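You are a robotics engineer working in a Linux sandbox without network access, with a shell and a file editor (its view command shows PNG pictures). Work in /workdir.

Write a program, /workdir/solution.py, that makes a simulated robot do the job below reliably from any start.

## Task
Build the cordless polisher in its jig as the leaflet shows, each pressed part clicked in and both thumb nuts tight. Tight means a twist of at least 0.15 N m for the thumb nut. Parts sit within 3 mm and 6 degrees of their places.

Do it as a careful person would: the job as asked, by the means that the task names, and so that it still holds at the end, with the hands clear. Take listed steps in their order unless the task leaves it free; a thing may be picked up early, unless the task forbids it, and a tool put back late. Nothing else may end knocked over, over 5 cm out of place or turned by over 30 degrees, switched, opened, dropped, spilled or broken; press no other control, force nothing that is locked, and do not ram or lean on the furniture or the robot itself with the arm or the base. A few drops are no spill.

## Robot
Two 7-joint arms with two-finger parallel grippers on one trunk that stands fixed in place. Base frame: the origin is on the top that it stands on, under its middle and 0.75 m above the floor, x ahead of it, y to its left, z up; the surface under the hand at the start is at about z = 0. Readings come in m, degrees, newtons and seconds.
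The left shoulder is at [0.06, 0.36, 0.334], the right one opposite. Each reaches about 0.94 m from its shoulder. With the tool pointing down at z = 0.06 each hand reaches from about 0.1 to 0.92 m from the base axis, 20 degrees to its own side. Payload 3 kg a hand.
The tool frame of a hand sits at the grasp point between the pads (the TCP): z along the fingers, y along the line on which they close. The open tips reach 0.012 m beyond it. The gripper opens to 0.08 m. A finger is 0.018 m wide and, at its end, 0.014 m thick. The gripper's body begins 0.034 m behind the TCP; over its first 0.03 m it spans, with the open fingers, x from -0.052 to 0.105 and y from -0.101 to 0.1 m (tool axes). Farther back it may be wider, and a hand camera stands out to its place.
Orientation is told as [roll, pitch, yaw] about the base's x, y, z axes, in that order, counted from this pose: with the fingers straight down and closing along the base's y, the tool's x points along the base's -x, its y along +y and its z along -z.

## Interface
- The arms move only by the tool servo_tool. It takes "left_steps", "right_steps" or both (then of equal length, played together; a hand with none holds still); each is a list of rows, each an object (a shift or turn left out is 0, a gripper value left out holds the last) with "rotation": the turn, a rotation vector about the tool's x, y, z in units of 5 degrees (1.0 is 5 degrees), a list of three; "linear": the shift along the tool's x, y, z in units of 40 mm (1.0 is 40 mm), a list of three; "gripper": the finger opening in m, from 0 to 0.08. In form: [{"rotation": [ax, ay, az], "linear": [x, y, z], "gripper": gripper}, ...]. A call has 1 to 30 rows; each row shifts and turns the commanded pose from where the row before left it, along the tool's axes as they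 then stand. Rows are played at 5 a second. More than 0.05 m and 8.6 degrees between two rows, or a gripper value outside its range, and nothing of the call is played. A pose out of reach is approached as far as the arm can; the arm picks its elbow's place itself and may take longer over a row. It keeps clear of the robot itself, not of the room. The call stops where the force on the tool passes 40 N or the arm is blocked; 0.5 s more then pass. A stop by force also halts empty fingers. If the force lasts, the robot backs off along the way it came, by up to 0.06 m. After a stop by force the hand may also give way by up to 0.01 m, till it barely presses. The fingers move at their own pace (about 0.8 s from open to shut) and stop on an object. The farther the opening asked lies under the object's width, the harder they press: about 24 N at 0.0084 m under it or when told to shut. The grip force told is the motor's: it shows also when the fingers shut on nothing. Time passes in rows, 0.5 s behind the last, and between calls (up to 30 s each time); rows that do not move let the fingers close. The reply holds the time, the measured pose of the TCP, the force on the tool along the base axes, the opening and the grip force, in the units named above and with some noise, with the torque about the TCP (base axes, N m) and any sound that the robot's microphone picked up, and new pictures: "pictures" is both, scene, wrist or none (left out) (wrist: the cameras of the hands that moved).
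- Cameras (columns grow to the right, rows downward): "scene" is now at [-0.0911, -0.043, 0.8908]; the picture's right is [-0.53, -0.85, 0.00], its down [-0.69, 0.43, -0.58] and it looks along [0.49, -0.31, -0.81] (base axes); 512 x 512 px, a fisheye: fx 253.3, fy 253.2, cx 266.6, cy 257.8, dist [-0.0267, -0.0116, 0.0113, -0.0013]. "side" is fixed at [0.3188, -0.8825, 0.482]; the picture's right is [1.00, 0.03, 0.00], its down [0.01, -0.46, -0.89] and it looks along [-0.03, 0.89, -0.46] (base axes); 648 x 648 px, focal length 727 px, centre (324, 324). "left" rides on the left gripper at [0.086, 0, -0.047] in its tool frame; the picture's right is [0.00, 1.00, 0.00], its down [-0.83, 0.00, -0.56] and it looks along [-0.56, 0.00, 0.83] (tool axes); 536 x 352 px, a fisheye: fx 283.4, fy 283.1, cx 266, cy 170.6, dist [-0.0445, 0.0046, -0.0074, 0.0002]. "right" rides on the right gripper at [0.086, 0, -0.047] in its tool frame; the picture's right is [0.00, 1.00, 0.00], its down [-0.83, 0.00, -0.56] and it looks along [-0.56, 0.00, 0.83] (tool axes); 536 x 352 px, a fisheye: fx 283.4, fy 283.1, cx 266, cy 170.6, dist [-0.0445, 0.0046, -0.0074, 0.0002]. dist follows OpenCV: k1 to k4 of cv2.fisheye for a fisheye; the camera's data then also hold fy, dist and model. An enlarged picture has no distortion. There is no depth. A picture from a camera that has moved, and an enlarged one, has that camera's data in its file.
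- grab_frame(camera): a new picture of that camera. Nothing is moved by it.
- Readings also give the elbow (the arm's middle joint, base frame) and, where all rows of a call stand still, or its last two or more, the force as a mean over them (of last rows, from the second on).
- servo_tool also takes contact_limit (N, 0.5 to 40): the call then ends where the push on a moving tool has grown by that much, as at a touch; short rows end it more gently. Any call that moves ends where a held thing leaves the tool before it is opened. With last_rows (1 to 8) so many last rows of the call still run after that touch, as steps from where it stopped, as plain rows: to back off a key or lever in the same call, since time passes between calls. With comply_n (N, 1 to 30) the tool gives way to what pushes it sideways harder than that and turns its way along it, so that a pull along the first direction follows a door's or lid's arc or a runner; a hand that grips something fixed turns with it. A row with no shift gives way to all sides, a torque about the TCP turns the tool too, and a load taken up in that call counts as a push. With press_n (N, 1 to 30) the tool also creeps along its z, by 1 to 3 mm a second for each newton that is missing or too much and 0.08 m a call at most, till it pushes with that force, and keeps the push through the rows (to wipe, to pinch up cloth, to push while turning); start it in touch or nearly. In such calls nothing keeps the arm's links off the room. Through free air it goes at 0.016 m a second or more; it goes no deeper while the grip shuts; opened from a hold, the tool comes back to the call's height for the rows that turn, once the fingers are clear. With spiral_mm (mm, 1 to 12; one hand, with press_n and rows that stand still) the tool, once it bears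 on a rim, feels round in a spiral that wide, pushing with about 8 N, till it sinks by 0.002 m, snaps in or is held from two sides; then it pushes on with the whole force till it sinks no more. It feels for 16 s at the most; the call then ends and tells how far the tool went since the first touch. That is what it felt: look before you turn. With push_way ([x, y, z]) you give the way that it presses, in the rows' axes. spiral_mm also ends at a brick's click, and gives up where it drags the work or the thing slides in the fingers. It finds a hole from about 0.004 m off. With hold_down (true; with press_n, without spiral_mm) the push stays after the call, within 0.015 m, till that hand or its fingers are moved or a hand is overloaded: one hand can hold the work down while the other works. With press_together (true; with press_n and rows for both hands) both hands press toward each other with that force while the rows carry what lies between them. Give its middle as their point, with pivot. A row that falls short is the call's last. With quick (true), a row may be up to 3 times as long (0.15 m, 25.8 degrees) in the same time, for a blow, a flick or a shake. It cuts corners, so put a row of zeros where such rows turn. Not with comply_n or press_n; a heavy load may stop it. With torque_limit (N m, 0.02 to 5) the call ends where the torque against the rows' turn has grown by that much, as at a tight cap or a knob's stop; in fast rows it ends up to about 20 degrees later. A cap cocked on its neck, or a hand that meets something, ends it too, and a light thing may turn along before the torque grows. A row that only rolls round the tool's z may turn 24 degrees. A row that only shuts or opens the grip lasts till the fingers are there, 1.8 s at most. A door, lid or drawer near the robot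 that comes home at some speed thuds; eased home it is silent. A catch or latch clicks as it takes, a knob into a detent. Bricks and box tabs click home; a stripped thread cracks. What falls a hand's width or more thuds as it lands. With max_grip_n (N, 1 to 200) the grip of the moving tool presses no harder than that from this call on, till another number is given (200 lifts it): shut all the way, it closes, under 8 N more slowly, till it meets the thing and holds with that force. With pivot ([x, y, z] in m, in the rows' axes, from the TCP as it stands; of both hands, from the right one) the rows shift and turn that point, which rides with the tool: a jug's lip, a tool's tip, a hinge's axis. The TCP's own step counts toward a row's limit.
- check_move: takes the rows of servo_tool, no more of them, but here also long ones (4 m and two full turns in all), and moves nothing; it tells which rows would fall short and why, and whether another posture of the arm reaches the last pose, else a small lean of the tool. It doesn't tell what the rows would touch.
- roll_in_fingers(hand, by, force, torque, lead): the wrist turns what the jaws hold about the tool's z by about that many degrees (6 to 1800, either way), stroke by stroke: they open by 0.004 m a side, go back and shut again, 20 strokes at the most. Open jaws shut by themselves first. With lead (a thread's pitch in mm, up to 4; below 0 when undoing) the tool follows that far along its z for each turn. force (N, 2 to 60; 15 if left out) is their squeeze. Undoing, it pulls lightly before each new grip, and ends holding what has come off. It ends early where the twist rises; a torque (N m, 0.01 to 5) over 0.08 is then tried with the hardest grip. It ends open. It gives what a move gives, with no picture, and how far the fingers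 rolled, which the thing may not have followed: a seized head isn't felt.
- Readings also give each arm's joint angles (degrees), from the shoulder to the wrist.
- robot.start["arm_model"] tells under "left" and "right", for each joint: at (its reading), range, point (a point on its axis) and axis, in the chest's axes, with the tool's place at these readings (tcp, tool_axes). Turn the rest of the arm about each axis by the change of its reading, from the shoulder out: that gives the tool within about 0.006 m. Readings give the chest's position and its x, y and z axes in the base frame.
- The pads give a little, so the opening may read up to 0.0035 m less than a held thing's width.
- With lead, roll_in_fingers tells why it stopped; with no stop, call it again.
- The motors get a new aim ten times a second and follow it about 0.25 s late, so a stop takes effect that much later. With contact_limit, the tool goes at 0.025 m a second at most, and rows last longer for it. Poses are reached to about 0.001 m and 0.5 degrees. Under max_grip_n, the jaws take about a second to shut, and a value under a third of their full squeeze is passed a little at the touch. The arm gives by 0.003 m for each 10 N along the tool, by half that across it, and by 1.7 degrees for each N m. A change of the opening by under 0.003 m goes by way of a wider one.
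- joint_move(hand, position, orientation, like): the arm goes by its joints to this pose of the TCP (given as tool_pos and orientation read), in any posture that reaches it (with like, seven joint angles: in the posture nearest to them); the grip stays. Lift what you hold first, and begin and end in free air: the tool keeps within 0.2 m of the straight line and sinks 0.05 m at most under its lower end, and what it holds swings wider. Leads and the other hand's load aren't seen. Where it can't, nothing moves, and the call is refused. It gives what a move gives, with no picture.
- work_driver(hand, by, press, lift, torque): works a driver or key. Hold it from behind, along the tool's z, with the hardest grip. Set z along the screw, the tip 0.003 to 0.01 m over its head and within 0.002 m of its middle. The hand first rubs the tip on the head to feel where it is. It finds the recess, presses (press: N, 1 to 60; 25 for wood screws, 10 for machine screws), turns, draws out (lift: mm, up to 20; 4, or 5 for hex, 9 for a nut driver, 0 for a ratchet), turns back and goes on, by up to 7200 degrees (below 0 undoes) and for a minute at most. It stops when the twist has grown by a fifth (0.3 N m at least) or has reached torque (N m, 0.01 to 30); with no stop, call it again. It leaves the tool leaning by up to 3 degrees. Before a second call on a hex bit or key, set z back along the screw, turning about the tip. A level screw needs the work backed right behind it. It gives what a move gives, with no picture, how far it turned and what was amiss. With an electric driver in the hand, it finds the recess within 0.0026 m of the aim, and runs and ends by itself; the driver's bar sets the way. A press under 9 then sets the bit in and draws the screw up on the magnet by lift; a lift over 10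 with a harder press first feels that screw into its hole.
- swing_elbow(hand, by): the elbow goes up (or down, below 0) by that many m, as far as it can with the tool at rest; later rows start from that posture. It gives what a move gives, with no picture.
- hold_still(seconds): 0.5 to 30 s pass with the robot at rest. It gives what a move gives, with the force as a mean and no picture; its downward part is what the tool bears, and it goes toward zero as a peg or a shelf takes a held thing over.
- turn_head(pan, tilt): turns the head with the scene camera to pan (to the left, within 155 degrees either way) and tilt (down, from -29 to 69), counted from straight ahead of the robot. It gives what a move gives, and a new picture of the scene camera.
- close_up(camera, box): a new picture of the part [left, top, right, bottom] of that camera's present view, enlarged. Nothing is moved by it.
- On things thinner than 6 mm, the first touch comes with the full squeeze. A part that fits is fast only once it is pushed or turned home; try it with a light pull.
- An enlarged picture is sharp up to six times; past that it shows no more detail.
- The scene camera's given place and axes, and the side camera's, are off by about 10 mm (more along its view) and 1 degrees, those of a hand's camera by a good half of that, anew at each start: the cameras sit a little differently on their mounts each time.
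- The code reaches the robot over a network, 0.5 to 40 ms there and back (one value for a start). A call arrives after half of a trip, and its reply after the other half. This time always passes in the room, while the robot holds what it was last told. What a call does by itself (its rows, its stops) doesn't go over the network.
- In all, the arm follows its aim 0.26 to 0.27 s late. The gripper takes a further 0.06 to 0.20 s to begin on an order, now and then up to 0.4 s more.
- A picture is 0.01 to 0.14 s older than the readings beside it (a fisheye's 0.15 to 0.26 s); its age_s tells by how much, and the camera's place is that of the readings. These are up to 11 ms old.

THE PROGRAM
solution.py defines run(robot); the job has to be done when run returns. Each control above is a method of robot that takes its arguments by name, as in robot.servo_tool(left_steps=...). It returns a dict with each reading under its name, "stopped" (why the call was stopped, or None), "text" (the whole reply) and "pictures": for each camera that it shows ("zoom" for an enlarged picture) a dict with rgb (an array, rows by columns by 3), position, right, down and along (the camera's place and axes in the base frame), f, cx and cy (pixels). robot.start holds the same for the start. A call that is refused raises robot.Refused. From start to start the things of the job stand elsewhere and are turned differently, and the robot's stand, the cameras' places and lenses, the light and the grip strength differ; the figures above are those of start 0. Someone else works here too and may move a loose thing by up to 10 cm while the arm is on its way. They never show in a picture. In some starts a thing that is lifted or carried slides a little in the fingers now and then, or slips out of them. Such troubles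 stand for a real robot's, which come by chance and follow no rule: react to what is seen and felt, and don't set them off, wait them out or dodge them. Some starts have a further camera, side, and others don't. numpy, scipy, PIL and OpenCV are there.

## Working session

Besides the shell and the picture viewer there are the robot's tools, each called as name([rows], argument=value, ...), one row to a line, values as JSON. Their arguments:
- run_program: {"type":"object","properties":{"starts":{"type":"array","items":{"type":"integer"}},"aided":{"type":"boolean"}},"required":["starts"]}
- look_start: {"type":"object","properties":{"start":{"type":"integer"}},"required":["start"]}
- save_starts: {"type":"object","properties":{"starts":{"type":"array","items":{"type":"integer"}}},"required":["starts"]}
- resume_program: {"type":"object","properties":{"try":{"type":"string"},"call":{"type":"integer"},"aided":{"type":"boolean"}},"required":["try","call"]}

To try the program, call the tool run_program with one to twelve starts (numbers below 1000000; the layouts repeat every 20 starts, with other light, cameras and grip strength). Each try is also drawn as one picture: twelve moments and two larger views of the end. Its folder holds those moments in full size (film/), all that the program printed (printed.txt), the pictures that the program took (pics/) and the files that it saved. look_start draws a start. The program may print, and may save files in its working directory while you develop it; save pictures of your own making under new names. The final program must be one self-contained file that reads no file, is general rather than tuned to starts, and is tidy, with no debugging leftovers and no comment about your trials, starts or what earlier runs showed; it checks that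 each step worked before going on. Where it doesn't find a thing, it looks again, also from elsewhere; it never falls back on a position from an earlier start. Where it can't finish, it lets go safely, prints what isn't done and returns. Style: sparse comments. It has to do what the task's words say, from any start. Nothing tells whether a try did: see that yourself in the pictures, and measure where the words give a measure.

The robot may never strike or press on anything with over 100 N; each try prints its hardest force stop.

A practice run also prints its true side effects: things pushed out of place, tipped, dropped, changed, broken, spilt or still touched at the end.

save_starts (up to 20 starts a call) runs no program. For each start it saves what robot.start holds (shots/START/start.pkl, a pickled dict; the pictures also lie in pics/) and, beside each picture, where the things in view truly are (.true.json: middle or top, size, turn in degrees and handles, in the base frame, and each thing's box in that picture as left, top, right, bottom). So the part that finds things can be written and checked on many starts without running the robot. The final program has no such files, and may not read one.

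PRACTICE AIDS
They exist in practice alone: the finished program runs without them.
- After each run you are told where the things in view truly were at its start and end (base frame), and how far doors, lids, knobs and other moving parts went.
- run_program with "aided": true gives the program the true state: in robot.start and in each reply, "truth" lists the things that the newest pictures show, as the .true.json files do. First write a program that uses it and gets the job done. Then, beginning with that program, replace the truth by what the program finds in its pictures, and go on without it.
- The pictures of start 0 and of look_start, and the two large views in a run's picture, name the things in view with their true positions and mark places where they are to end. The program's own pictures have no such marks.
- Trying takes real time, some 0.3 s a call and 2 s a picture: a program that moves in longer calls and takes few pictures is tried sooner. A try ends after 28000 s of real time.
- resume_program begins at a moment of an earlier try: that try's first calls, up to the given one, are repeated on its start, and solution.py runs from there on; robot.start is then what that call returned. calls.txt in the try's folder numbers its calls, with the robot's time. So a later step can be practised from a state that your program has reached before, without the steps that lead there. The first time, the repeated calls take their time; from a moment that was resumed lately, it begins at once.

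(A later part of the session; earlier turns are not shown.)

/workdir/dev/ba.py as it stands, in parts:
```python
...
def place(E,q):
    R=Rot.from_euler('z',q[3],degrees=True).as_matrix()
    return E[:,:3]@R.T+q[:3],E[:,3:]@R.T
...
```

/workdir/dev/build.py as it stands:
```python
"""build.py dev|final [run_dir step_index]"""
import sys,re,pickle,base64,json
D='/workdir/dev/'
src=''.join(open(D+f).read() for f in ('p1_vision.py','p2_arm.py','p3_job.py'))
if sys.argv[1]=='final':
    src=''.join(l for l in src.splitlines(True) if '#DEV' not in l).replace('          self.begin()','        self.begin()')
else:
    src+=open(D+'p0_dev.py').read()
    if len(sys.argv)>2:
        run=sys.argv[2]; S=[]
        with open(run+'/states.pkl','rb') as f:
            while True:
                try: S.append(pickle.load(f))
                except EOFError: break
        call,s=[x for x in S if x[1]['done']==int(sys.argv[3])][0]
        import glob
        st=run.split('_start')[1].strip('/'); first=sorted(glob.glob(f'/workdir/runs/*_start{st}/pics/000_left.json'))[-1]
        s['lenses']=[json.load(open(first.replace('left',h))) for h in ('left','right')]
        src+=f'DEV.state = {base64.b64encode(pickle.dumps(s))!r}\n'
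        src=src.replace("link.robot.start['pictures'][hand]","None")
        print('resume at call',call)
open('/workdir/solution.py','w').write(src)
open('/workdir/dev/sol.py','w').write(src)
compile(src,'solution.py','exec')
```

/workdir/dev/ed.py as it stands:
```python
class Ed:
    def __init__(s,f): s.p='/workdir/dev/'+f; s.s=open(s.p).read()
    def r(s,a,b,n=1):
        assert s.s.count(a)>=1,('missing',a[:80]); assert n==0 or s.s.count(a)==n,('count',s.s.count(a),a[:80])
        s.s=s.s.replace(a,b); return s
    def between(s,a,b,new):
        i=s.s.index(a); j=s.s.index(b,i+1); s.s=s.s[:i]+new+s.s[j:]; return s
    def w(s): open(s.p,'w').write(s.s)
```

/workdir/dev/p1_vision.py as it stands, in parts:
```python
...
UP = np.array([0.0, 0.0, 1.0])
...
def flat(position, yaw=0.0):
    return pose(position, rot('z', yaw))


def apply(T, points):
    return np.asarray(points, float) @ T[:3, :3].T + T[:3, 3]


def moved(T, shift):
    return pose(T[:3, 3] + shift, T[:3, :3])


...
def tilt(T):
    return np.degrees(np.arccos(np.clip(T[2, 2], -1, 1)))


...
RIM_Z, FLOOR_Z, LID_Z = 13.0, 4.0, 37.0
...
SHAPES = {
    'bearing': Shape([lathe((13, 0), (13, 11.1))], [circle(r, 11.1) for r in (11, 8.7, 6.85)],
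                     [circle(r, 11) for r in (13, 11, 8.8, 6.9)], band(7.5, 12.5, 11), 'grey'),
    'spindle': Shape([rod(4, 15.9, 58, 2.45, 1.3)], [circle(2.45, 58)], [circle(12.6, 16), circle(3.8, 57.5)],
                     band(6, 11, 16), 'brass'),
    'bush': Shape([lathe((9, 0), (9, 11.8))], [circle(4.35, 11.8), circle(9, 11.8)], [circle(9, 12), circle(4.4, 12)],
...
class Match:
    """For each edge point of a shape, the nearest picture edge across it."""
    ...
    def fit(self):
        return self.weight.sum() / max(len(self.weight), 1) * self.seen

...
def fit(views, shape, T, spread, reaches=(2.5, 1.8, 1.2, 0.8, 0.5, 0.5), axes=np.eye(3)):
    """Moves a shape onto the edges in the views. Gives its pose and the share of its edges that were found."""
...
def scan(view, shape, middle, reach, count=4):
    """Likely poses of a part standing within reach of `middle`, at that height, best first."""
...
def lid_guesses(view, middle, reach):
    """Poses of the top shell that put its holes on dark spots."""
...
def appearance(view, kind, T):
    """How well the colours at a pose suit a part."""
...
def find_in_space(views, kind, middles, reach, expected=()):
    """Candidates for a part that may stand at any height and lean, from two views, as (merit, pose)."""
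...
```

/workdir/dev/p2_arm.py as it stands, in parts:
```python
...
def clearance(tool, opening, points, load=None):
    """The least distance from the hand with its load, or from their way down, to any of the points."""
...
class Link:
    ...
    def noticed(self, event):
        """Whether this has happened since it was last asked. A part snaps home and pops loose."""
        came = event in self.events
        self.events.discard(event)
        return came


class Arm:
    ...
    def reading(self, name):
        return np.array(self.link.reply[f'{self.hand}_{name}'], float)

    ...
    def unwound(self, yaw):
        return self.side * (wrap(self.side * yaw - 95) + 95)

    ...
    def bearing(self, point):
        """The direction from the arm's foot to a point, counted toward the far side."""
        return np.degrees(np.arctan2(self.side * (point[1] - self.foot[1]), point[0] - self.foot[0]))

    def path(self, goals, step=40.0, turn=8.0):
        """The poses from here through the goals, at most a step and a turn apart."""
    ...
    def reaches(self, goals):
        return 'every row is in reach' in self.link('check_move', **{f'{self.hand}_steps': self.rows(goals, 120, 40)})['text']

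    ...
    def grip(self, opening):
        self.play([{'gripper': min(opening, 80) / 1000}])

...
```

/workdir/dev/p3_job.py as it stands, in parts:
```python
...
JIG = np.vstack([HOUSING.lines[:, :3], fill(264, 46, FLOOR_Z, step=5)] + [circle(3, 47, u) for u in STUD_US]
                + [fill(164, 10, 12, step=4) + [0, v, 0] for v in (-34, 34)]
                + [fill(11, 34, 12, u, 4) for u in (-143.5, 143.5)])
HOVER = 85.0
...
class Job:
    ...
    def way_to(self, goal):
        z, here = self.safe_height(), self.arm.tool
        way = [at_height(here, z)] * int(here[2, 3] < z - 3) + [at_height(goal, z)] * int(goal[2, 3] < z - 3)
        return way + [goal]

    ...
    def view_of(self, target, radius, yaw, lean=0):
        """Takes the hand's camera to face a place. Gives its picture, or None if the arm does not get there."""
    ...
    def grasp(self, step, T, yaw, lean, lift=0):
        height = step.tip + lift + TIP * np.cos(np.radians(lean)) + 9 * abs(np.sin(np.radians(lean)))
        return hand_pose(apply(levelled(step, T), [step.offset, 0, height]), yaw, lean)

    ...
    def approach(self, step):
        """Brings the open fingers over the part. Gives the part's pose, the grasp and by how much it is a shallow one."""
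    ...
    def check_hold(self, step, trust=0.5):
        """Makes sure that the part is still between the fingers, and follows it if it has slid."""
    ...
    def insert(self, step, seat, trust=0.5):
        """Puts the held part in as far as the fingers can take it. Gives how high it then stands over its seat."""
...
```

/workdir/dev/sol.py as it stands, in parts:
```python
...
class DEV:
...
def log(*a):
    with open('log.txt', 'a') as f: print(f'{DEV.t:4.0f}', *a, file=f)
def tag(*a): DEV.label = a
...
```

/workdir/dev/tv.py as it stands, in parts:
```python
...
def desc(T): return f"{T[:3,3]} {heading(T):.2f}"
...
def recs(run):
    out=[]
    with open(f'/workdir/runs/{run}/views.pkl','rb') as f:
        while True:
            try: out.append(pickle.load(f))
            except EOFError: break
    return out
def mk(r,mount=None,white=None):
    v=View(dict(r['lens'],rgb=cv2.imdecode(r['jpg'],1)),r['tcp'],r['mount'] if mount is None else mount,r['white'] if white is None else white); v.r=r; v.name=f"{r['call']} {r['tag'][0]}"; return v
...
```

View /tmp/m.png

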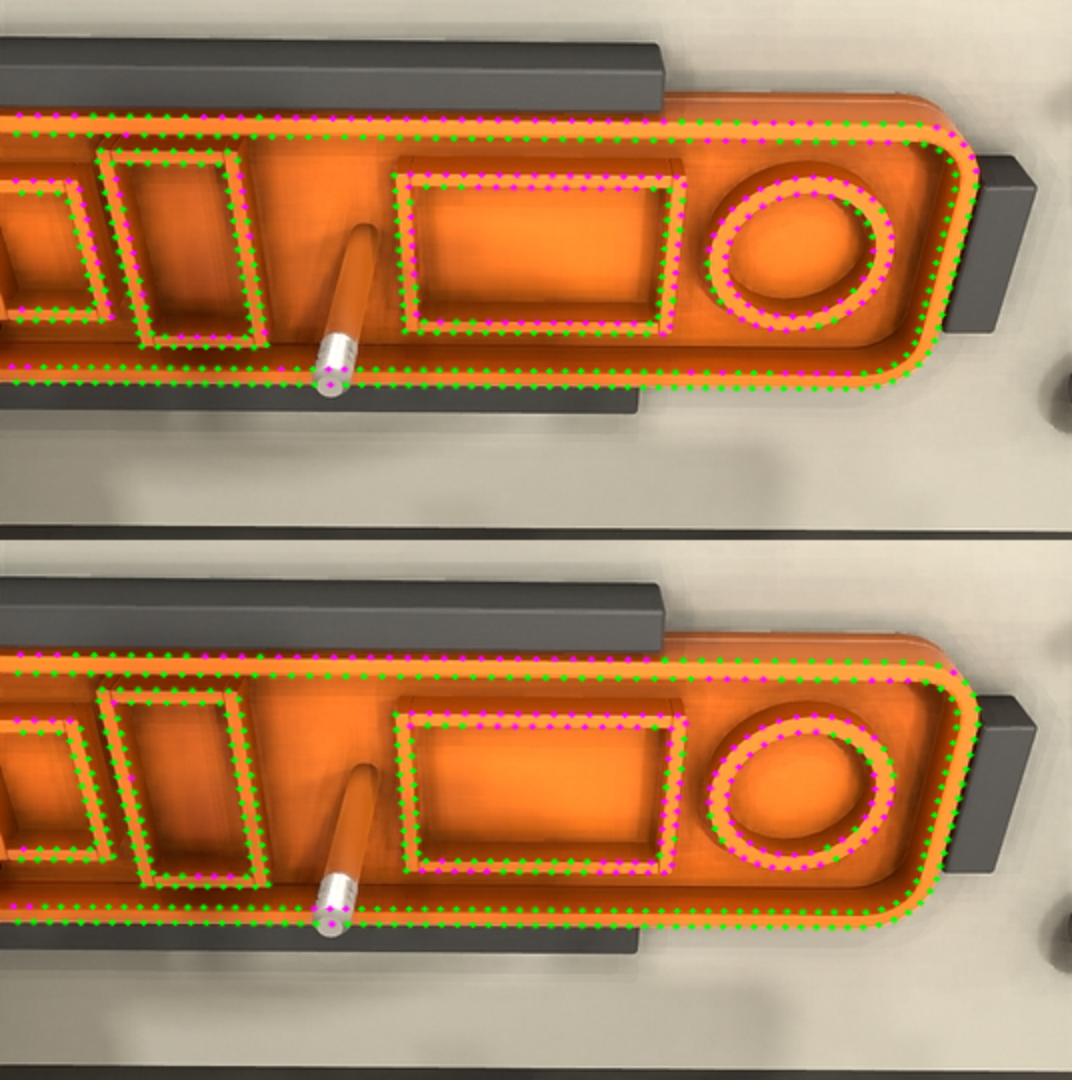

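```bash
cd /workdir; cat > /tmp/e4.py <<'E'
import sys; sys.path.insert(0,'/workdir/dev')
from ed import Ed
e=Ed('p1_vision.py')
e.between('def find_in_space','    for _, T in sorted(starts','''def find_in_space(views, kind, middles, reach, expected=()):
    """Candidates for a part that may stand at any height and lean, from two views, as (merit, pose)."""
    shape, found = SHAPES[kind], []
    top, turn = shape.face[0, 2] * UP, 8 * bool(shape.period)

    def promising(poses, count):
        rated = [(min(appearance(view, kind, T) * Match(view, shape, T, 1.5).fit() for view in views), T) for T in poses]
        return sorted(rated, key=lambda start: -start[0])[:count]

    def judged(T, lean):
        T, support = fit(views, shape, T, [5, 5, 5, lean, lean, turn])
        return support * min(appearance(view, kind, T) for view in views), T
    starts = promising(expected, 2)
    for view, middle in product(views, middles):
        for T in lid_guesses(view, middle, reach) if kind == 'lid' else scan(view, shape, middle, reach):
            ray = T[:3, 3] + top - view.camera[:3, 3]
            starts += promising([moved(T, ray * rise / ray[2]) for rise in range(-9, 19, 3)], 1)
''')
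e.r("    for _, T in sorted(starts, key=lambda start: -start[0])[:8]:","    for _, T in sorted(starts, key=lambda start: -start[0])[:10]:")
e.w()
e=Ed('p2_arm.py')
e.r("('left the', 'slipped', 'blocked', 'its limit')","('left the', 'slipped', 'blocked')")
e.w()
e=Ed('p3_job.py')
e.between('''        arm, views, target = self.arm, [], np.r_[place[:2], self.mat + 18]''',"            log('   hunt'",'''        arm, views, seat = self.arm, [], self.seat(step)
        levels = [0]
        if np.hypot(*(apply(self.housing, JIG) - place)[:, :2].T).min() < reach:
            levels += [RIM_Z] + [LID_Z] * (step.seat >= RIM_Z)
        target = np.r_[place[:2], self.mat + 10 + np.mean(levels)]
        tag('hunt', step.kind, target)  #DEV
        for twist, lean in ((10, 0), (100, 0), (55, 0), (-40, -20), (40, -20), (0, -35), (145, 0)):
            if len(views) < 2:
                view = self.view_of(target, reach + 15 + 60 * (step.kind == 'lid'), arm.side * (arm.bearing(place) + twist), lean)
                views += [view] if view else []
        if len(views) < 2:
            return False
        expected = [moved(seat, rise * UP) for rise in np.arange(0, step.entry - step.seat + 2, 2)]
        for merit, T in find_in_space(views, step.kind, [np.r_[place[:2], self.mat + z] for z in levels], reach, expected):
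''')
e.between('''        for margin in (3, 0):''','''    def approach(''','''        tried, barely = set(), None
        for _, yaw, lean, lift, opening in sorted(options):
            tool = self.grasp(step, T, yaw, lean, lift)
            way = self.way_to(moved(tool, HOVER * UP)) + [tool]
            if (yaw, lean) not in tried and arm.reaches(way):
                log('   plan', round(arm.unwound(yaw), 1), lean, lift, round(opening, 1), 'tried', len(tried), 'room %.1f' % clearance(tool, opening, points))  #DEV
                if arm.reaches(way + [moved(tool, shift) for shift in ([-3, 3, -1.5], [-3, -3, -1.5])]):
                    return yaw, lean, lift, opening
                barely = barely or (yaw, lean, lift, opening)
            tried.add((yaw, lean))
        return barely

''')
e.r('''            try:
                proud = self.insert(step, seat)
            except Missed:
                log('   MISSED')  #DEV
''','''            try:
                proud = self.insert(step, seat)
            except Missed:
                log('   MISSED')  #DEV
''')
e.r('''                if arm.gap > 3 and arm.reading('gripper_force') > 3 and not self.link.noticed('left the tool'):
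''','''                if arm.gap > 3 and arm.reading('gripper_force') > 3 and not self.link.events & {'left the tool', 'snap'}:
''')
e.r('''        self.check_hold(step, trust)
        self.link.noticed('snap')
''','''        self.check_hold(step, trust)
''')
e.r('''        arm.grip(0)
        log('   grip\'''','''        arm.grip(0)
        self.link.events -= {'left the tool', 'snap'}
        log('   grip\'''')
e.r('''        self.link.noticed('left the tool')
        if arm.gap > 2:''','''        if arm.gap > 2:''')
e.w()
E
python /tmp/e4.py; python dev/build.py dev; cat > /tmp/t1.py <<'E'
import sys; sys.path.insert(0,'/workdir/dev')
from tv import *
R=[r for r in recs('024_start14') if r['tag'][0]=='hunt']
print([(r['call'],r['tag'][1],r['tag'][2].round()) for r in R])
V=[mk(r) for r in R[:2]]
t=time.time()
seat=flat([272,80,56],90)
for m,T in find_in_space(V,'plate',[np.r_[270,80,z] for z in (6,19,43)],55,[moved(seat,z*UP) for z in range(0,14,2)]): print(round(m,2),desc(T),round(tilt(T),1))
print(time.time()-t)
E
python /tmp/t1.py
```

```text
[(483, 'plate', array([267.,  26.,  24.])), (486, 'plate', array([267.,  26.,  24.]))]
0.96 [271.41  80.6   56.24] 90.00 2.2
0.85 [271.3   81.41  56.52] 90.00 0.0
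0.54 [271.68  80.74  56.47] 0.03 4.2
0.4 [268.09  80.26  52.86] -0.09 10.2
0.23 [261.25  80.37  48.47] 0.33 10.6
0.22 [269.84  81.26  50.59] 0.00 0.0
0.21 [267.99  81.39  36.46] 0.04 6.2
0.17 [276.08  72.74  26.52] 0.00 0.0
0.16 [279.75  78.64  29.01] 0.00 0.0
0.15 [282.35  65.57  37.1 ] 0.00 0.0
3.7869791984558105
```

```bash
cd /workdir; ls; wc -l dev/*.py solution.py; ls runs | tail -20
```

```text
dev
dev_bak1
pics
runs
shots
solution.py
start0
    52 dev/ba.py
    66 dev/base.py
    24 dev/build.py
     8 dev/ed.py
     5 dev/exp.py
    93 dev/head_old.py
    31 dev/kin.py
    74 dev/mech.py
    13 dev/mont.py
    44 dev/opt.py
    48 dev/p0_dev.py
   512 dev/p1_vision.py
   209 dev/p2_arm.py
   720 dev/p3_job.py
  1489 dev/sol.py
    42 dev/tv.py
  1489 solution.py
  4919 total
016_start0
017_start0
018_start0
019_start0
020_start0
021_start1
021_start2
021_start3
021_start4
022_start10
022_start11
022_start12
022_start5
022_start6
022_start7
022_start8
022_start9
023_start12
024_start13
024_start14
```

```bash
cd /workdir; cat dev/p3_job.py
```

```text
# ---------------------------------------------------------------- the job

@dataclass(eq=False)
class Step:
    """Heights are those of the part's underside above the mat, except `tip`, which counts from that underside."""
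    name: str
    kind: str
    u: float          # place along the housing
    seat: float
    entry: float      # where it would stand on the rim of its seat, or on its pin
    width: float      # between the fingers
    tip: float        # fingertips when it is held
    clicks: bool = False
    pin: Shape = None
    turns: tuple = (0, 180)   # hand's yaw against the housing when it is put in
    offset: float = 0.0       # grip along the part
    leans: tuple = (0, -8, -16)

    @property
    def height(self):
        return max(solid[:, 2].max() for solid in SHAPES[self.kind].solids)


STEPS = [
    Step('ball bearing', 'bearing', SPINDLE_U, 4, 10, 26, 6, turns=(90, 270)),
    Step('geared spindle', 'spindle', SPINDLE_U, 4.3, 15, 8, 34, True),
    Step('spindle bush', 'bush', SPINDLE_U, 20.3, 62.3, 18, 3, pin=SPINDLE_PIN),
    Step('motor', 'motor', POCKETS['motor'][0], 4, 11, 28, 7, turns=(0,), offset=-11, leans=(-8, -16)),
    Step('switch', 'switch', POCKETS['switch'][0], 4, 11, 24, 11, True),
    Step('speed control', 'speed', POCKETS['speed'][0], 4, 11, 36, 12, True),
    Step('battery pack', 'battery', POCKETS['battery'][0], 4, 11, 38, 11),
    Step('top shell', 'lid', 0, RIM_Z, 41, 56, 9, leans=(0,)),
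    Step('first thumb nut', 'nut', STUD_US[0], LID_Z, 47, 19.5, 3, pin=STUD_PIN, leans=(0,)),
    Step('second thumb nut', 'nut', STUD_US[1], LID_Z, 47, 19.5, 3, pin=STUD_PIN, leans=(0,)),
    Step('power button', 'button', POCKETS['switch'][0], 38.2, 47, 17, 3, True, STEM_PIN),
    Step('speed wheel', 'wheel', POCKETS['speed'][0], 38.7, 47, 16, 3, True, STEM_PIN),
    Step('balance ring', 'ring', SPINDLE_U, LID_Z, 62.3, 32, 3, pin=SPINDLE_PIN),
    Step('backing plate', 'plate', SPINDLE_U, 50, 62.3, 50, 8, True, SPINDLE_PIN),
    Step('polishing pad', 'pad', SPINDLE_U, 71, 77, 56, 8, True, PLATE_PIN),
]
JIG = np.vstack([HOUSING.lines[:, :3], fill(264, 46, FLOOR_Z, step=5)] + [circle(3, 47, u) for u in STUD_US]
                + [fill(164, 10, 12, step=4) + [0, v, 0] for v in (-34, 34)]
                + [fill(11, 34, 12, u, 4) for u in (-143.5, 143.5)])
HOVER = 85.0
LIKELY, SURE = 0.58, 0.85


def bulk(kind):
    """Points on the upper side of a part."""
    shape = SHAPES[kind]
    points = np.vstack([shape.face, *shape.solids] + [rim[::3, :3] for rim in shape.rims])
    return np.vstack([points, fill(274, 56, 24, step=5)]) if kind == 'lid' else points


def aligned(kind, T, like):
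    """The same pose of a part, counted with the heading nearest to that of `like`."""
    period = SHAPES[kind].period
    return flat(T[:3, 3], heading(like) + (wrap(heading(T) - heading(like), period) if period else 0))


def alike(kind, a, b):
    return np.linalg.norm((a - b)[:3, 3]) < 4 and abs(wrap(heading(aligned(kind, a, b)) - heading(b))) < 5


def near(a, b):
    return np.hypot(*(a - b)[:2, 3]) < 12


def levelled(step, T):
    """The upright pose that has the gripped stretch of a leaning part in the same place."""
    waist = (step.tip + 3) * UP
    return flat(apply(T, waist) - waist, heading(T))


class Missed(Trouble):
    pass


class Lost(Trouble):
    pass


class Job:
    def __init__(self, robot):
        self.link = Link(robot)
        self.arms = [Arm(self.link, hand) for hand in ('left', 'right')]
        self.arm = self.housing = None
        self.sightings = {kind: [] for kind in SHAPES}
        self.homes = {}       # where the parts lay at first
        self.fixtures = []
        self.done = []
        self.held = None      # pose of the part in the hand
        self.lost = None      # where the part in work is to be looked for
        self.stuck = None     # a step whose part could not be pressed home
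        self.setbacks = 0

    @property
    def mat(self):
        return self.housing[2, 3]

    def seat(self, step):
        return self.housing @ flat([step.u, 0, step.seat])

    # -------------------------------------------------------- getting about

    def use(self, arm):
        if arm is not self.arm:
            if self.arm:
                self.arm.rise(300)
                self.arm.park()
            self.arm = arm
            arm.come(330)
        elif abs(arm.reading('joint angles')[[2, 4]]).max() > 25 and self.held is None:
            arm.rise(160)
            arm.come(200)

    def arms_for(self, place):
        return sorted(self.arms, key=lambda arm: -np.linalg.norm(place[:2] - arm.foot) - 150 * (arm is self.arm))

    def safe_height(self):
        tallest = max([62] + [step.seat + step.height for step in self.done])
        below = TIP if self.held is None else max(TIP, np.linalg.norm(self.held[:3, 3]))
        return (6 if self.housing is None else self.mat) + tallest + 12 + below

    def way_to(self, goal):
        z, here = self.safe_height(), self.arm.tool
        way = [at_height(here, z)] * int(here[2, 3] < z - 3) + [at_height(goal, z)] * int(goal[2, 3] < z - 3)
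        return way + [goal]

    def obstacles(self, but=None):
        points = [apply(self.housing, JIG)] + [apply(holder, circle(12, 10)) for holder in self.fixtures]
        points += [apply(self.seat(step), bulk(step.kind)) for step in self.done]
        points += [apply(T, bulk(kind)) for kind in SHAPES for T in self.wanted(kind) if but is None or not near(T, but)]
        return np.vstack(points)

    def carry(self, step, goal):
        """Takes the held part to a pose of the hand, well clear of what lies on the way and beyond the mat."""
        arm, load = self.arm, apply(self.held, np.vstack([bulk(step.kind), np.zeros(3)]))
        beyond = apply(self.housing, fill(1200, 120, 95, step=12) + [0, -172 * np.sign(self.housing[1, 0]), 0])
        points = np.vstack([self.obstacles(), beyond])
        path, heights = arm.path([at_height(goal, arm.tool[2, 3])], 20), []
        for T in path:
            about = points[np.hypot(*(points - T[:3, 3])[:, :2].T) < 170]
            z = self.mat + 16 + load[:, 2].max()
            while z < 250 and clearance(at_height(T, z), step.width, about, load) < 9:
                z += 3
            heights.append(z)
        heights[-1] = max(heights[-1], goal[2, 3])
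        way = [at_height(T, max(heights[max(i - 1, 0):i + 2])) for i, T in enumerate(path)]
        log('   carry', np.array([T[2, 3] for T in way]).round().astype(int).tolist())  #DEV
        arm.rise(way[0][2, 3], gently=15)
        arm.move(*way[1:], goal, step=24, rest=1)

    # -------------------------------------------------------- finding things

    def begin(self):
        for arm in self.arms:
            arm.rise(420)
        self.arms[1].park()
        guess = self.first_glance()
        for arm in self.arms:
            self.use(arm)
            self.measure_housing(guess if self.housing is None else self.housing)
            for u in (70, 190, 300):
                for kind, merit, T in self.survey(u, 0, [kind for kind in SHAPES if not self.sure_of(kind)]):
                    self.remember(kind, merit, T)
        self.homes = {kind: self.wanted(kind) for kind in SHAPES}
        for kind, known in self.sightings.items():
            del known[len(self.homes[kind]):]

    def first_glance(self):
        for pan, tilt in ((0, 67), (-30, 60), (30, 60), (0, 50)):
            guess = spot_housing(View(self.link('turn_head', pan=pan, tilt=tilt)['pictures']['scene']))
            if guess is not None:
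                return guess
        raise Trouble('the lower shell was not found')

    def outward(self, housing):
        """The housing's middle, with x along it toward this arm's side."""
        return housing @ flat([0, 0, 0], 0 if housing[1, 0] * self.arm.side > 0 else 180)

    def view_of(self, target, radius, yaw, lean=0):
        """Takes the hand's camera to face a place. Gives its picture, or None if the arm does not get there."""
        axes = hand_pose(target, yaw, lean)[:3, :3]
        way = self.way_to(pose(target - axes @ (CAMERA_AT + 185 * CAMERA_AXES[:, 2]), axes))
        if not self.arm.reaches(way):
            return None
        self.arm.move(*way, opening=80, rest=2)
        return self.arm.look(target, radius)

    def measure_housing(self, guess):
        arm, views, poses = self.arm, [], []
        stations = [(60, -90, 0), (-60, 0, -22), (60, 0, 15), (-60, 90, 0)]
        for u, turn, lean in stations + [(0, turn + 20, lean) for _, turn, lean in stations]:
            line = self.outward(guess)
            tag('cal')  #DEV
            view = self.view_of(apply(line, [u, 0, 12]), 78, heading(line) + turn * arm.side, lean)
            T, support = find_housing(view, guess) if view else (None, 0)
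            if support < 0.4:
                continue
            log('cal view', desc(T), round(support, 2))  #DEV
            views.append((view, support))
            poses.append(T)
            guess = T
            if len(views) >= 4:
                arm.mount, housing, supports = calibrate([v for v, _ in views], poses, None if self.housing is None else self.mat)
                log('CAL', arm.hand, arm.mount, desc(housing), np.array(supports))  #DEV
                kept = [together / alone for together, (_, alone) in zip(supports, views)]
                if min(kept) > 0.8:
                    break
                del views[np.argmin(kept)], poses[np.argmin(kept)]
        else:
            raise Trouble(f'the {arm.hand} camera could not measure the lower shell')
        views = [view for view, _ in views]
        if self.housing is None:
            arm.mount, housing, _ = calibrate(views, poses, self.feel_mat(housing))
            log('CAL', arm.hand, arm.mount, desc(housing), np.array(_))  #DEV
        self.housing = housing
        beside = np.vstack([fill(200, 6, 0, step=4) + [0, v, 0] for v in (-50, 50)])
        arm.white = np.median(np.vstack([view.colours(apply(housing, beside)) for view in views]), 0)

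    def feel_mat(self, housing):
        """The mat's height, from a touch on the floor of the battery pocket."""
        arm, floor = self.arm, apply(housing, [POCKETS['battery'][0], 0, FLOOR_Z + TIP])
        goal = hand_pose(floor + 8 * UP, heading(self.outward(housing)))
        arm.move(*self.way_to(goal), step=25, opening=0)
        touched = arm.descend(floor[2] - 4, 4, 1)
        off = arm.tool[2, 3] - floor[2]
        log('   floor', touched, '%.2f' % (housing[2, 3] + off), arm.reading('force'))  #DEV
        arm.rise(self.safe_height())
        arm.grip(80)
        return housing[2, 3] + off * (touched and abs(off) < 2.5)

    def measure_studs(self):
        """Sets the housing's pose by its two studs."""
        found = []
        for u in STUD_US:
            foot = self.housing @ flat([u, 0, 0])
            goal = hand_pose(foot[:3, 3] + (45 + HOVER) * UP, heading(self.outward(self.housing)))
            self.arm.move(*self.way_to(goal), rest=2)
            found.append(self.find_pin(STUD_PIN, foot, 42))
        if all(T is not None for T in found):
            first, second = (T[:3, 3] for T in found)
            way = (first - second) / np.linalg.norm(first - second)
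            self.housing = flat((first + second - sum(STUD_US) * way) / 2, np.degrees(np.arctan2(way[1], way[0])))
            log('   studs', desc(self.housing), '%.1f' % np.linalg.norm(first - second))  #DEV

    def find_pin(self, shape, foot, height):
        tag('pin', height, foot)  #DEV
        T, support = fit([self.arm.look(foot[:3, 3] + height * UP, 25)], shape, foot, [2, 2, 0, 0, 0, 0])
        log('   pin', round(support, 2), (T - foot)[:2, 3], T[:2, 3])  #DEV
        return T if support > 0.55 else None

    def survey(self, u, v, kinds):
        """Looks out along the mat from a place given against the housing. Gives (kind, merit, pose) of what it sees."""
        line = self.outward(self.housing)
        way = self.way_to(hand_pose(apply(line, [u, v, 185]), heading(line)))
        if not kinds or not self.arm.reaches(way):
            return []
        self.arm.move(*way, opening=80, rest=2)
        tag('survey')  #DEV
        view = self.arm.look_around()
        origin = view.camera[:3, 3]
        middle = np.r_[origin[:2] + line[:2, 0] * 0.55 * origin[2], self.mat]
        return [(kind, merit, T) for kind in kinds for merit, T in find(view, kind, middle, 0.7 * origin[2])]

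    def taken(self, kind, merit, T):
        """Whether a spot is known to hold something else."""
        others = [self.seat(step) for step in self.done if abs(self.seat(step)[2, 3] - T[2, 3]) < 8 and step.kind != 'lid']
        others += [other for known in self.sightings.values() for better, other in known if better >= merit]
        return any(near(T, other) for other in others + self.fixtures * (kind != 'spindle'))

    def remember(self, kind, merit, T):
        """Each spot is taken for the part that it looks most like."""
        if merit >= LIKELY and not self.taken(kind, merit, T):
            self.forget(T)
            self.sightings[kind] = sorted(self.sightings[kind] + [(merit, T)], key=lambda known: -known[0])

    def forget(self, T):
        for known in self.sightings.values():
            known[:] = [(merit, other) for merit, other in known if not near(T, other)]

    def sure_of(self, kind):
        return sum(merit > SURE for merit, _ in self.sightings[kind]) >= sum(step.kind == kind for step in STEPS)

    def wanted(self, kind):
        return [T for _, T in self.sightings[kind][:sum(s.kind == kind and s not in self.done for s in STEPS)]]

    def hunt(self, step, place, reach):
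        """Looks at a place from two sides for a part that may stand anyhow. True if it is there."""
        self.use(self.arms_for(place)[0])
        arm, views, seat = self.arm, [], self.seat(step)
        levels = [0]
        if np.hypot(*(apply(self.housing, JIG) - place)[:, :2].T).min() < reach:
            levels += [RIM_Z] + [LID_Z] * (step.seat >= RIM_Z)
        target = np.r_[place[:2], self.mat + 10 + np.mean(levels)]
        tag('hunt', step.kind, target)  #DEV
        for twist, lean in ((10, 0), (100, 0), (55, 0), (-40, -20), (40, -20), (0, -35), (145, 0)):
            if len(views) < 2:
                view = self.view_of(target, reach + 15 + 60 * (step.kind == 'lid'), arm.side * (arm.bearing(place) + twist), lean)
                views += [view] if view else []
        if len(views) < 2:
            return False
        expected = [moved(seat, rise * UP) for rise in np.arange(0, step.entry - step.seat + 2, 2)]
        for merit, T in find_in_space(views, step.kind, [np.r_[place[:2], self.mat + z] for z in levels], reach, expected):
            log('   hunt', round(merit, 2), desc(T), 'tilt %.1f' % tilt(T), DEV.truth(step, T))  #DEV
            if merit >= LIKELY - 0.08 and not self.taken(step.kind, merit, T):
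                if tilt(T) < 4:
                    T = flat(T[:3, 3], heading(T))
< truncated lines 312-421 >
...+ 2:
            raise Trouble(f'the fingers met something on their way to the {step.name}')
        arm.grip(0)
        self.link.events -= {'left the tool', 'snap'}
        log('   grip', (arm.tool - tool)[:3, 3], 'gap %.1f' % arm.gap, arm.reading('gripper_force'))  #DEV
        if not arm.holds(step.width):
            raise Trouble(f'the fingers did not close on the {step.name}')
        upright = flat(levelled(step, T)[:3, 3], arm.angles(arm.tool)[0] - self.placing_turn(step))
        self.held, self.lost = np.linalg.inv(arm.tool) @ upright, None
        self.held[1, 3] = 0
        if not self.setbacks:
            self.homes[step.kind].insert(0, T)
            self.fixtures += [T] * (step.kind == 'spindle')
        if lift or tilt(T) > 4:
            raise Trouble(f'the {step.name} has to be set down and taken afresh')

    def set_down(self, step):
        """Puts the held part on a place that it or another part has left."""
        arm, points = self.arm, self.obstacles()
        radius = min(np.hypot(*bulk(step.kind)[:, :2].T).max(), 30)
        for home in sum(self.homes.values(), self.homes[step.kind]):
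            free = np.hypot(*(points - home[:3, 3])[:, :2].T).min() > radius + 2 or step.kind == 'spindle'
            choice = free and self.plan(step, home)
            if choice:
                goal = self.grasp(step, home, *choice[:2])
                goal = moved(goal, home[:3, 3] - (goal @ self.held)[:3, 3])
                self.carry(step, moved(goal, 20 * UP))
                arm.settle(moved(goal, 20 * UP))
                arm.descend(goal[2, 3] - 8, 4, 3)
                if step.kind == 'spindle' and arm.tool[2, 3] > goal[2, 3] + 4:
                    arm.feel_for_hole()
                return

    # -------------------------------------------------------- putting in

    def check_hold(self, step, trust=0.5):
        """Makes sure that the part is still between the fingers, and follows it if it has slid."""
        if not self.arm.holds(step.width):
            raise Trouble(f'the {step.name} is no longer held properly')
        tag('hold', step.kind, self.held)  #DEV
        view, shape = self.arm.look_between_fingers(), SHAPES[step.kind]

        def seen(drop, pitch, give):
            guess = view.tool @ pose([0, 0, drop], rot('y', pitch)) @ self.held
            T, support = fit([view], shape, guess, [2, 0.3, 2, 0, give, 0.5 * bool(shape.period)], axes=view.tool[:3, :3])
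            return support, np.linalg.inv(view.tool) @ T
        support, held = seen(0, 0, 0)
        log('   hold', round(support, 2), (held - self.held)[:3, 3], DEV.truth(step, view.tool @ self.held))  #DEV
        if support < 0.7:
            slid = max((seen(drop, pitch, 3) for drop in (0, 3, 6, 9) for pitch in (0, -12, 12)), key=lambda s: s[0])
            log('   hold alt', round(slid[0], 2), (slid[1] - self.held)[:3, 3], '%.1f' % tilt(slid[1] @ np.linalg.inv(self.held)))  #DEV
            if slid[0] > support + 0.25:
                support, held = slid
        shift = (held - self.held)[:3, 3] * [1, 0, 1]
        if self.setbacks < 2 and step.kind != 'spindle' and (support < 0.45 or tilt(held @ np.linalg.inv(self.held)) > 4):
            raise Trouble(f'the {step.name} has turned in the fingers')
        if support > 0.45 and np.linalg.norm(shift) > 1:
            self.held = moved(self.held, shift * (1 if shift[2] > 1.5 else trust))

    def aim(self, step):
        """Looks where exactly the part has to go."""
        arm, seat = self.arm, self.seat(step)
        if step.kind == 'lid':
            self.measure_studs()
            return self.seat(step)
        over = self.grasp(step, seat, heading(seat) + self.placing_turn(step), 0)
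        arm.move(*self.way_to(at_height(over, self.mat + step.entry + HOVER + step.tip)), rest=2,
                 opening=60 if self.held is None else None)
        if step.pin:
            T = self.find_pin(step.pin, at_height(seat, self.mat), step.entry - 5)
            return seat if T is None else at_height(T, seat[2, 3])
        tag('seat', step.kind, self.housing)  #DEV
        T, support = fit([arm.look(seat[:3, 3], 55)], HOUSING, self.housing, [1, 1, 0, 0, 0, 0.1], (1.5, 1.2, 0.8, 0.5, 0.5))
        log('   housing', round(support, 2), desc(T))  #DEV
        if support > 0.22:
            self.housing = T
        return self.seat(step)

    def insert(self, step, seat, trust=0.5):
        """Puts the held part in as far as the fingers can take it. Gives how high it then stands over its seat."""
        arm = self.arm

        def hand_at(height, shift=(0, 0)):
            return seat @ flat([*shift, height - step.seat]) @ np.linalg.inv(self.held)

        def lower(to, limit, step=1.5):
            return arm.descend(hand_at(to)[2, 3], limit, step)

        def height():
            return arm.tool[2, 3] - hand_at(0)[2, 3]
        self.carry(step, hand_at(step.entry + 13))
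        self.check_hold(step, trust)
        lowest = max(step.seat - 2.5, RIM_Z + 0.8 - step.tip)
        ends = apply(self.held, [[u, 0, 0] for u in ((110, -124) if step.kind == 'lid' else (0,))])
        # A part that is held off its middle would turn in the fingers if it were dragged round.
        for shift in ((0, 0), (-1, 0), (1, 0), (0, 0.9), (0, -0.9)) if step.offset else ((0, 0),):
            arm.rise(hand_at(step.entry + 4)[2, 3])
            arm.move(hand_at(step.entry + 4, shift), step=10)
            arm.settle(hand_at(step.entry + 4, shift), ends)
            blocked = lower(max(step.entry - 4, lowest), 4) and height() > step.entry - 1.5
            log('   entry %.1f' % (height() - step.entry), blocked, arm.reading('force'))  #DEV
            if not blocked:
                break
        if blocked and not step.offset:
            arm.feel_for_hole()
        if blocked and height() > step.entry - 1.8:
            raise Missed(f'the {step.name} did not go in')
        for tries_left in () if step.kind == 'nut' else (2, 1, 0):
            lower(max(step.seat + 4, lowest), 6, 3)
            lower(lowest, 8)
            log('   seat %.1f' % (height() - step.seat), arm.reading('force'), (arm.tool - hand_at(0))[:2, 3])  #DEV
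            if height() < step.seat + 5:
                break
            if not tries_left or step.offset:
                raise Missed(f'the {step.name} stuck on its way in')
            arm.feel_for_hole()
        if step.clicks and 'snap' not in self.link.events:
            lower(lowest, 16)
            log('   seat harder %.1f' % (height() - step.seat), arm.reading('force'))  #DEV
        return height() - step.seat

    def release(self, step):
        self.held = None
        self.arm.grip(step.width + 9)
        self.arm.rise(self.mat + step.seat + step.height + TIP + 12, gently=10)

    def tamp(self, step, limits=(8, 14, 22)):
        """Presses a part home with the fingertips. Gives how high it then stands over its seat."""
        arm, top = self.arm, apply(self.seat(step), [70 * (step.kind == 'lid'), 0, step.height + TIP])
        opening = 11 if step.kind in ('bush', 'ring') else 0
        along = heading(self.housing)
        goal = hand_pose(top + 12 * UP, along + 90 * round((arm.angles(arm.tool)[0] - along) / 90))
        if near(arm.tool, goal) and arm.tool[2, 3] < goal[2, 3] + 10:
            arm.move(goal, opening=opening, rest=3)
        else:
            arm.move(*self.way_to(goal), opening=opening)
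        arm.settle(goal, within=0.8)
        for limit in limits:
            arm.descend(top[2] - 6, limit)
            proud = arm.tool[2, 3] - top[2]
            log('   tamp', step.kind, limit, '%.1f' % proud, arm.reading('force'))  #DEV
            if proud < 0.8:
                break
        arm.rise(goal[2, 3])
        return proud

    def looks_placed(self, step):
        arm, seat = self.arm, self.seat(step)
        goal = moved(arm.tool, seat[:3, 3] + (step.height + HOVER) * UP - arm.tool[:3, 3])
        arm.move(*self.way_to(goal), opening=60, rest=2)
        tag('placed', step.kind, seat)  #DEV
        view, shape = self.look_at(step, seat), SHAPES[step.kind]
        T, support = fit([view], shape, seat, [1, 1, 0, 0, 0, 0.5 * bool(shape.period)])
        log('   placed', round(support, 2), (T - seat)[:2, 3], '%.2f' % wrap(heading(T) - heading(seat)), 'app %.2f' % appearance(view, step.kind, T), DEV.truth(step, seat))  #DEV
        return support * appearance(view, step.kind, T) > 0.5 and np.linalg.norm((T - seat)[:3, 3]) < 2.8

    # -------------------------------------------------------- thumb nuts

    def stroke_start(self, step):
        arm = self.arm
        return arm.side * arm.bearing(self.seat(step)[:3, 3]) + (190 if arm.side > 0 else 100)

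    def regrip(self, step, stud, yaw, tip, opening):
        """Lets go of the nut, turns back clear of the stems beside it and takes hold again."""
        arm = self.arm
        back = yaw - arm.angles(arm.tool)[0]
        arm.play([{'gripper': (step.width + 6.5) / 1000}, {}] + arm.plumb(arm.tool[2, 3] - self.mat - 62, 10) + roll(-back))
        goal = hand_pose(np.r_[stud, self.mat + tip + TIP], yaw)
        arm.play(arm.rows([goal]) + [{}, {'gripper': opening / 1000}])

    def screw(self, step, stud):
        """Runs down and tightens the nut that the fingers hold on its stud."""
        arm, start = self.arm, self.stroke_start(step)
        self.held = None
        arm.play([{}] * 4, press_n=4, comply_n=2)
        for torque in (0.22, 0.22, 0.18):
            for stroke in range(10):
                if stroke:
                    self.regrip(step, stud, start, 42, step.width - 5)
                stopped = arm.play(roll(280, 0.8 if stroke else 1.2), torque_limit=0.1)
                log('   stroke', stroke, stopped, arm.tool[:3, 3], round(arm.angles(arm.tool)[0]), 'gap %.1f' % arm.gap, arm.reading('gripper_force'))  #DEV
                if not arm.holds(step.width):
                    raise Trouble(f'the {step.name} is not between the fingers')
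                if stopped:
                    break
            self.regrip(step, stud, heading(self.outward(self.housing)) + 30, 39.5, 0)
            reply = self.link('roll_in_fingers', hand=arm.hand, by=120, force=24, torque=torque, lead=1.0)
            log('   roll', [l for l in reply['text'].splitlines() if 'rolled' in l or 'stopped' in l])  #DEV
            if 'rose to the torque' in reply['text']:
                return
            self.regrip(step, stud, start, 42, step.width - 5)
        raise Trouble(f'the {step.name} did not get tight')

    def take_on_stud(self, step, T):
        goal = hand_pose(T[:3, 3] + (step.tip + 2 + TIP) * UP, self.stroke_start(step))
        self.arm.move(*self.way_to(moved(goal, 15 * UP)), opening=step.width + 7)
        self.arm.settle(moved(goal, 15 * UP))
        self.arm.descend(goal[2, 3], 5, 4)
        self.arm.grip(step.width - 5)

    # -------------------------------------------------------- the steps

    def secure(self, always=False):
        """Presses every stack of clicked parts again for as long as one of them is heard to pop loose."""
        stacks = [[step for step in self.done if step.u == u and step.clicks] for u in (SPINDLE_U, 0, -27)]
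        for _ in range(4):
            if not self.link.noticed('pop') and not always:
                return
            always = False
            for stack in filter(None, stacks):
                if self.tamp(stack[-1], (10, 20)) > 2.5:
                    raise Trouble(f'the {stack[-1].name} stands too high')
        raise Trouble('a pressed part keeps coming loose')

    def on_seat(self, step, T):
        seat = self.seat(step)
        turned = abs(wrap(heading(aligned(step.kind, T, seat)) - heading(seat)))
        return np.hypot(*(T - seat)[:2, 3]) < 3 and tilt(T) < 10 and turned < 4 and T[2, 3] < self.mat + step.entry - 0.5

    def build(self, step):
        T = self.locate(step)
        self.use(self.arms_for(T[:3, 3])[0])
        if self.on_seat(step, T) and (step is not self.stuck or step.kind == 'nut'):
            self.forget(T)
            seat, proud = T, np.inf
            if step.kind == 'nut':
                self.take_on_stud(step, T)
        else:
            seat = self.aim(step)
            self.pick(step)
            try:
                proud = self.insert(step, seat)
            except Missed:
                log('   MISSED')  #DEV
                self.arm.rise(self.safe_height(), gently=30)
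                seat = self.aim(step)
                proud = self.insert(step, seat, trust=1)
        self.lost = seat[:3, 3]
        if step.kind == 'nut':
            self.screw(step, seat[:2, 3])
            proud = 0
        if proud < np.inf:
            self.release(step)
        if proud > 1.2 or step.clicks and 'snap' not in self.link.events or not self.looks_placed(step):
            if abs(self.tamp(step)) > 2:
                self.stuck = step
                raise Trouble(f'the {step.name} is not in its place')
        self.lost = None
        self.done.append(step)

    def recover(self, step):
        """Frees the hand; a part that it still holds is set down. Notes where the part is to be looked for."""
        arm = self.arm
        if self.held is not None:
            try:
                if arm.gap > 3 and arm.reading('gripper_force') > 3 and not self.link.events & {'left the tool', 'snap'}:
                    self.set_down(step)
            except Trouble as trouble:
                print(f'{step.name}: {trouble}')
            self.held, self.lost = None, (arm.tool @ self.held)[:3, 3]
        if arm.gap > 2:
            arm.grip(max(arm.gap + 6, step.width + 9))
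        arm.rise(self.safe_height(), gently=20)

    def run(self):
        if not DEV.restore(self):  #DEV
          self.begin()
        for step in STEPS:
            if step in self.done: continue  #DEV
            DEV.save(self, step)  #DEV
            self.setbacks = 0
            while step not in self.done:
                try:
                    self.build(step)
                except Trouble as trouble:
                    print(f'{step.name}: {trouble}')
                    log('TROUBLE', trouble)  #DEV
                    self.recover(step)
                    self.setbacks += 4 if isinstance(trouble, Lost) else 1
                    if self.setbacks > 7:
                        raise
            self.secure(always=step is STEPS[-1])


def roll(angle, lead=0.0):
    """Rows that turn the tool clockwise about its own axis while it advances by `lead`."""
    count = int(np.ceil(abs(angle) / 23.9))
    return [{'rotation': [0, 0, angle / count / 5], 'linear': [0, 0, lead / count / 40]} for _ in range(count)]


def run(robot):
    job = Job(robot)
    try:
        job.run()
    except Exception as trouble:
        log(__import__('traceback').format_exc())  #DEV
        print('Stopped:', trouble)
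        print('Not done:', ', '.join(step.name for step in STEPS if step not in job.done))
    if job.arm:
        job.arm.rise(250)
```

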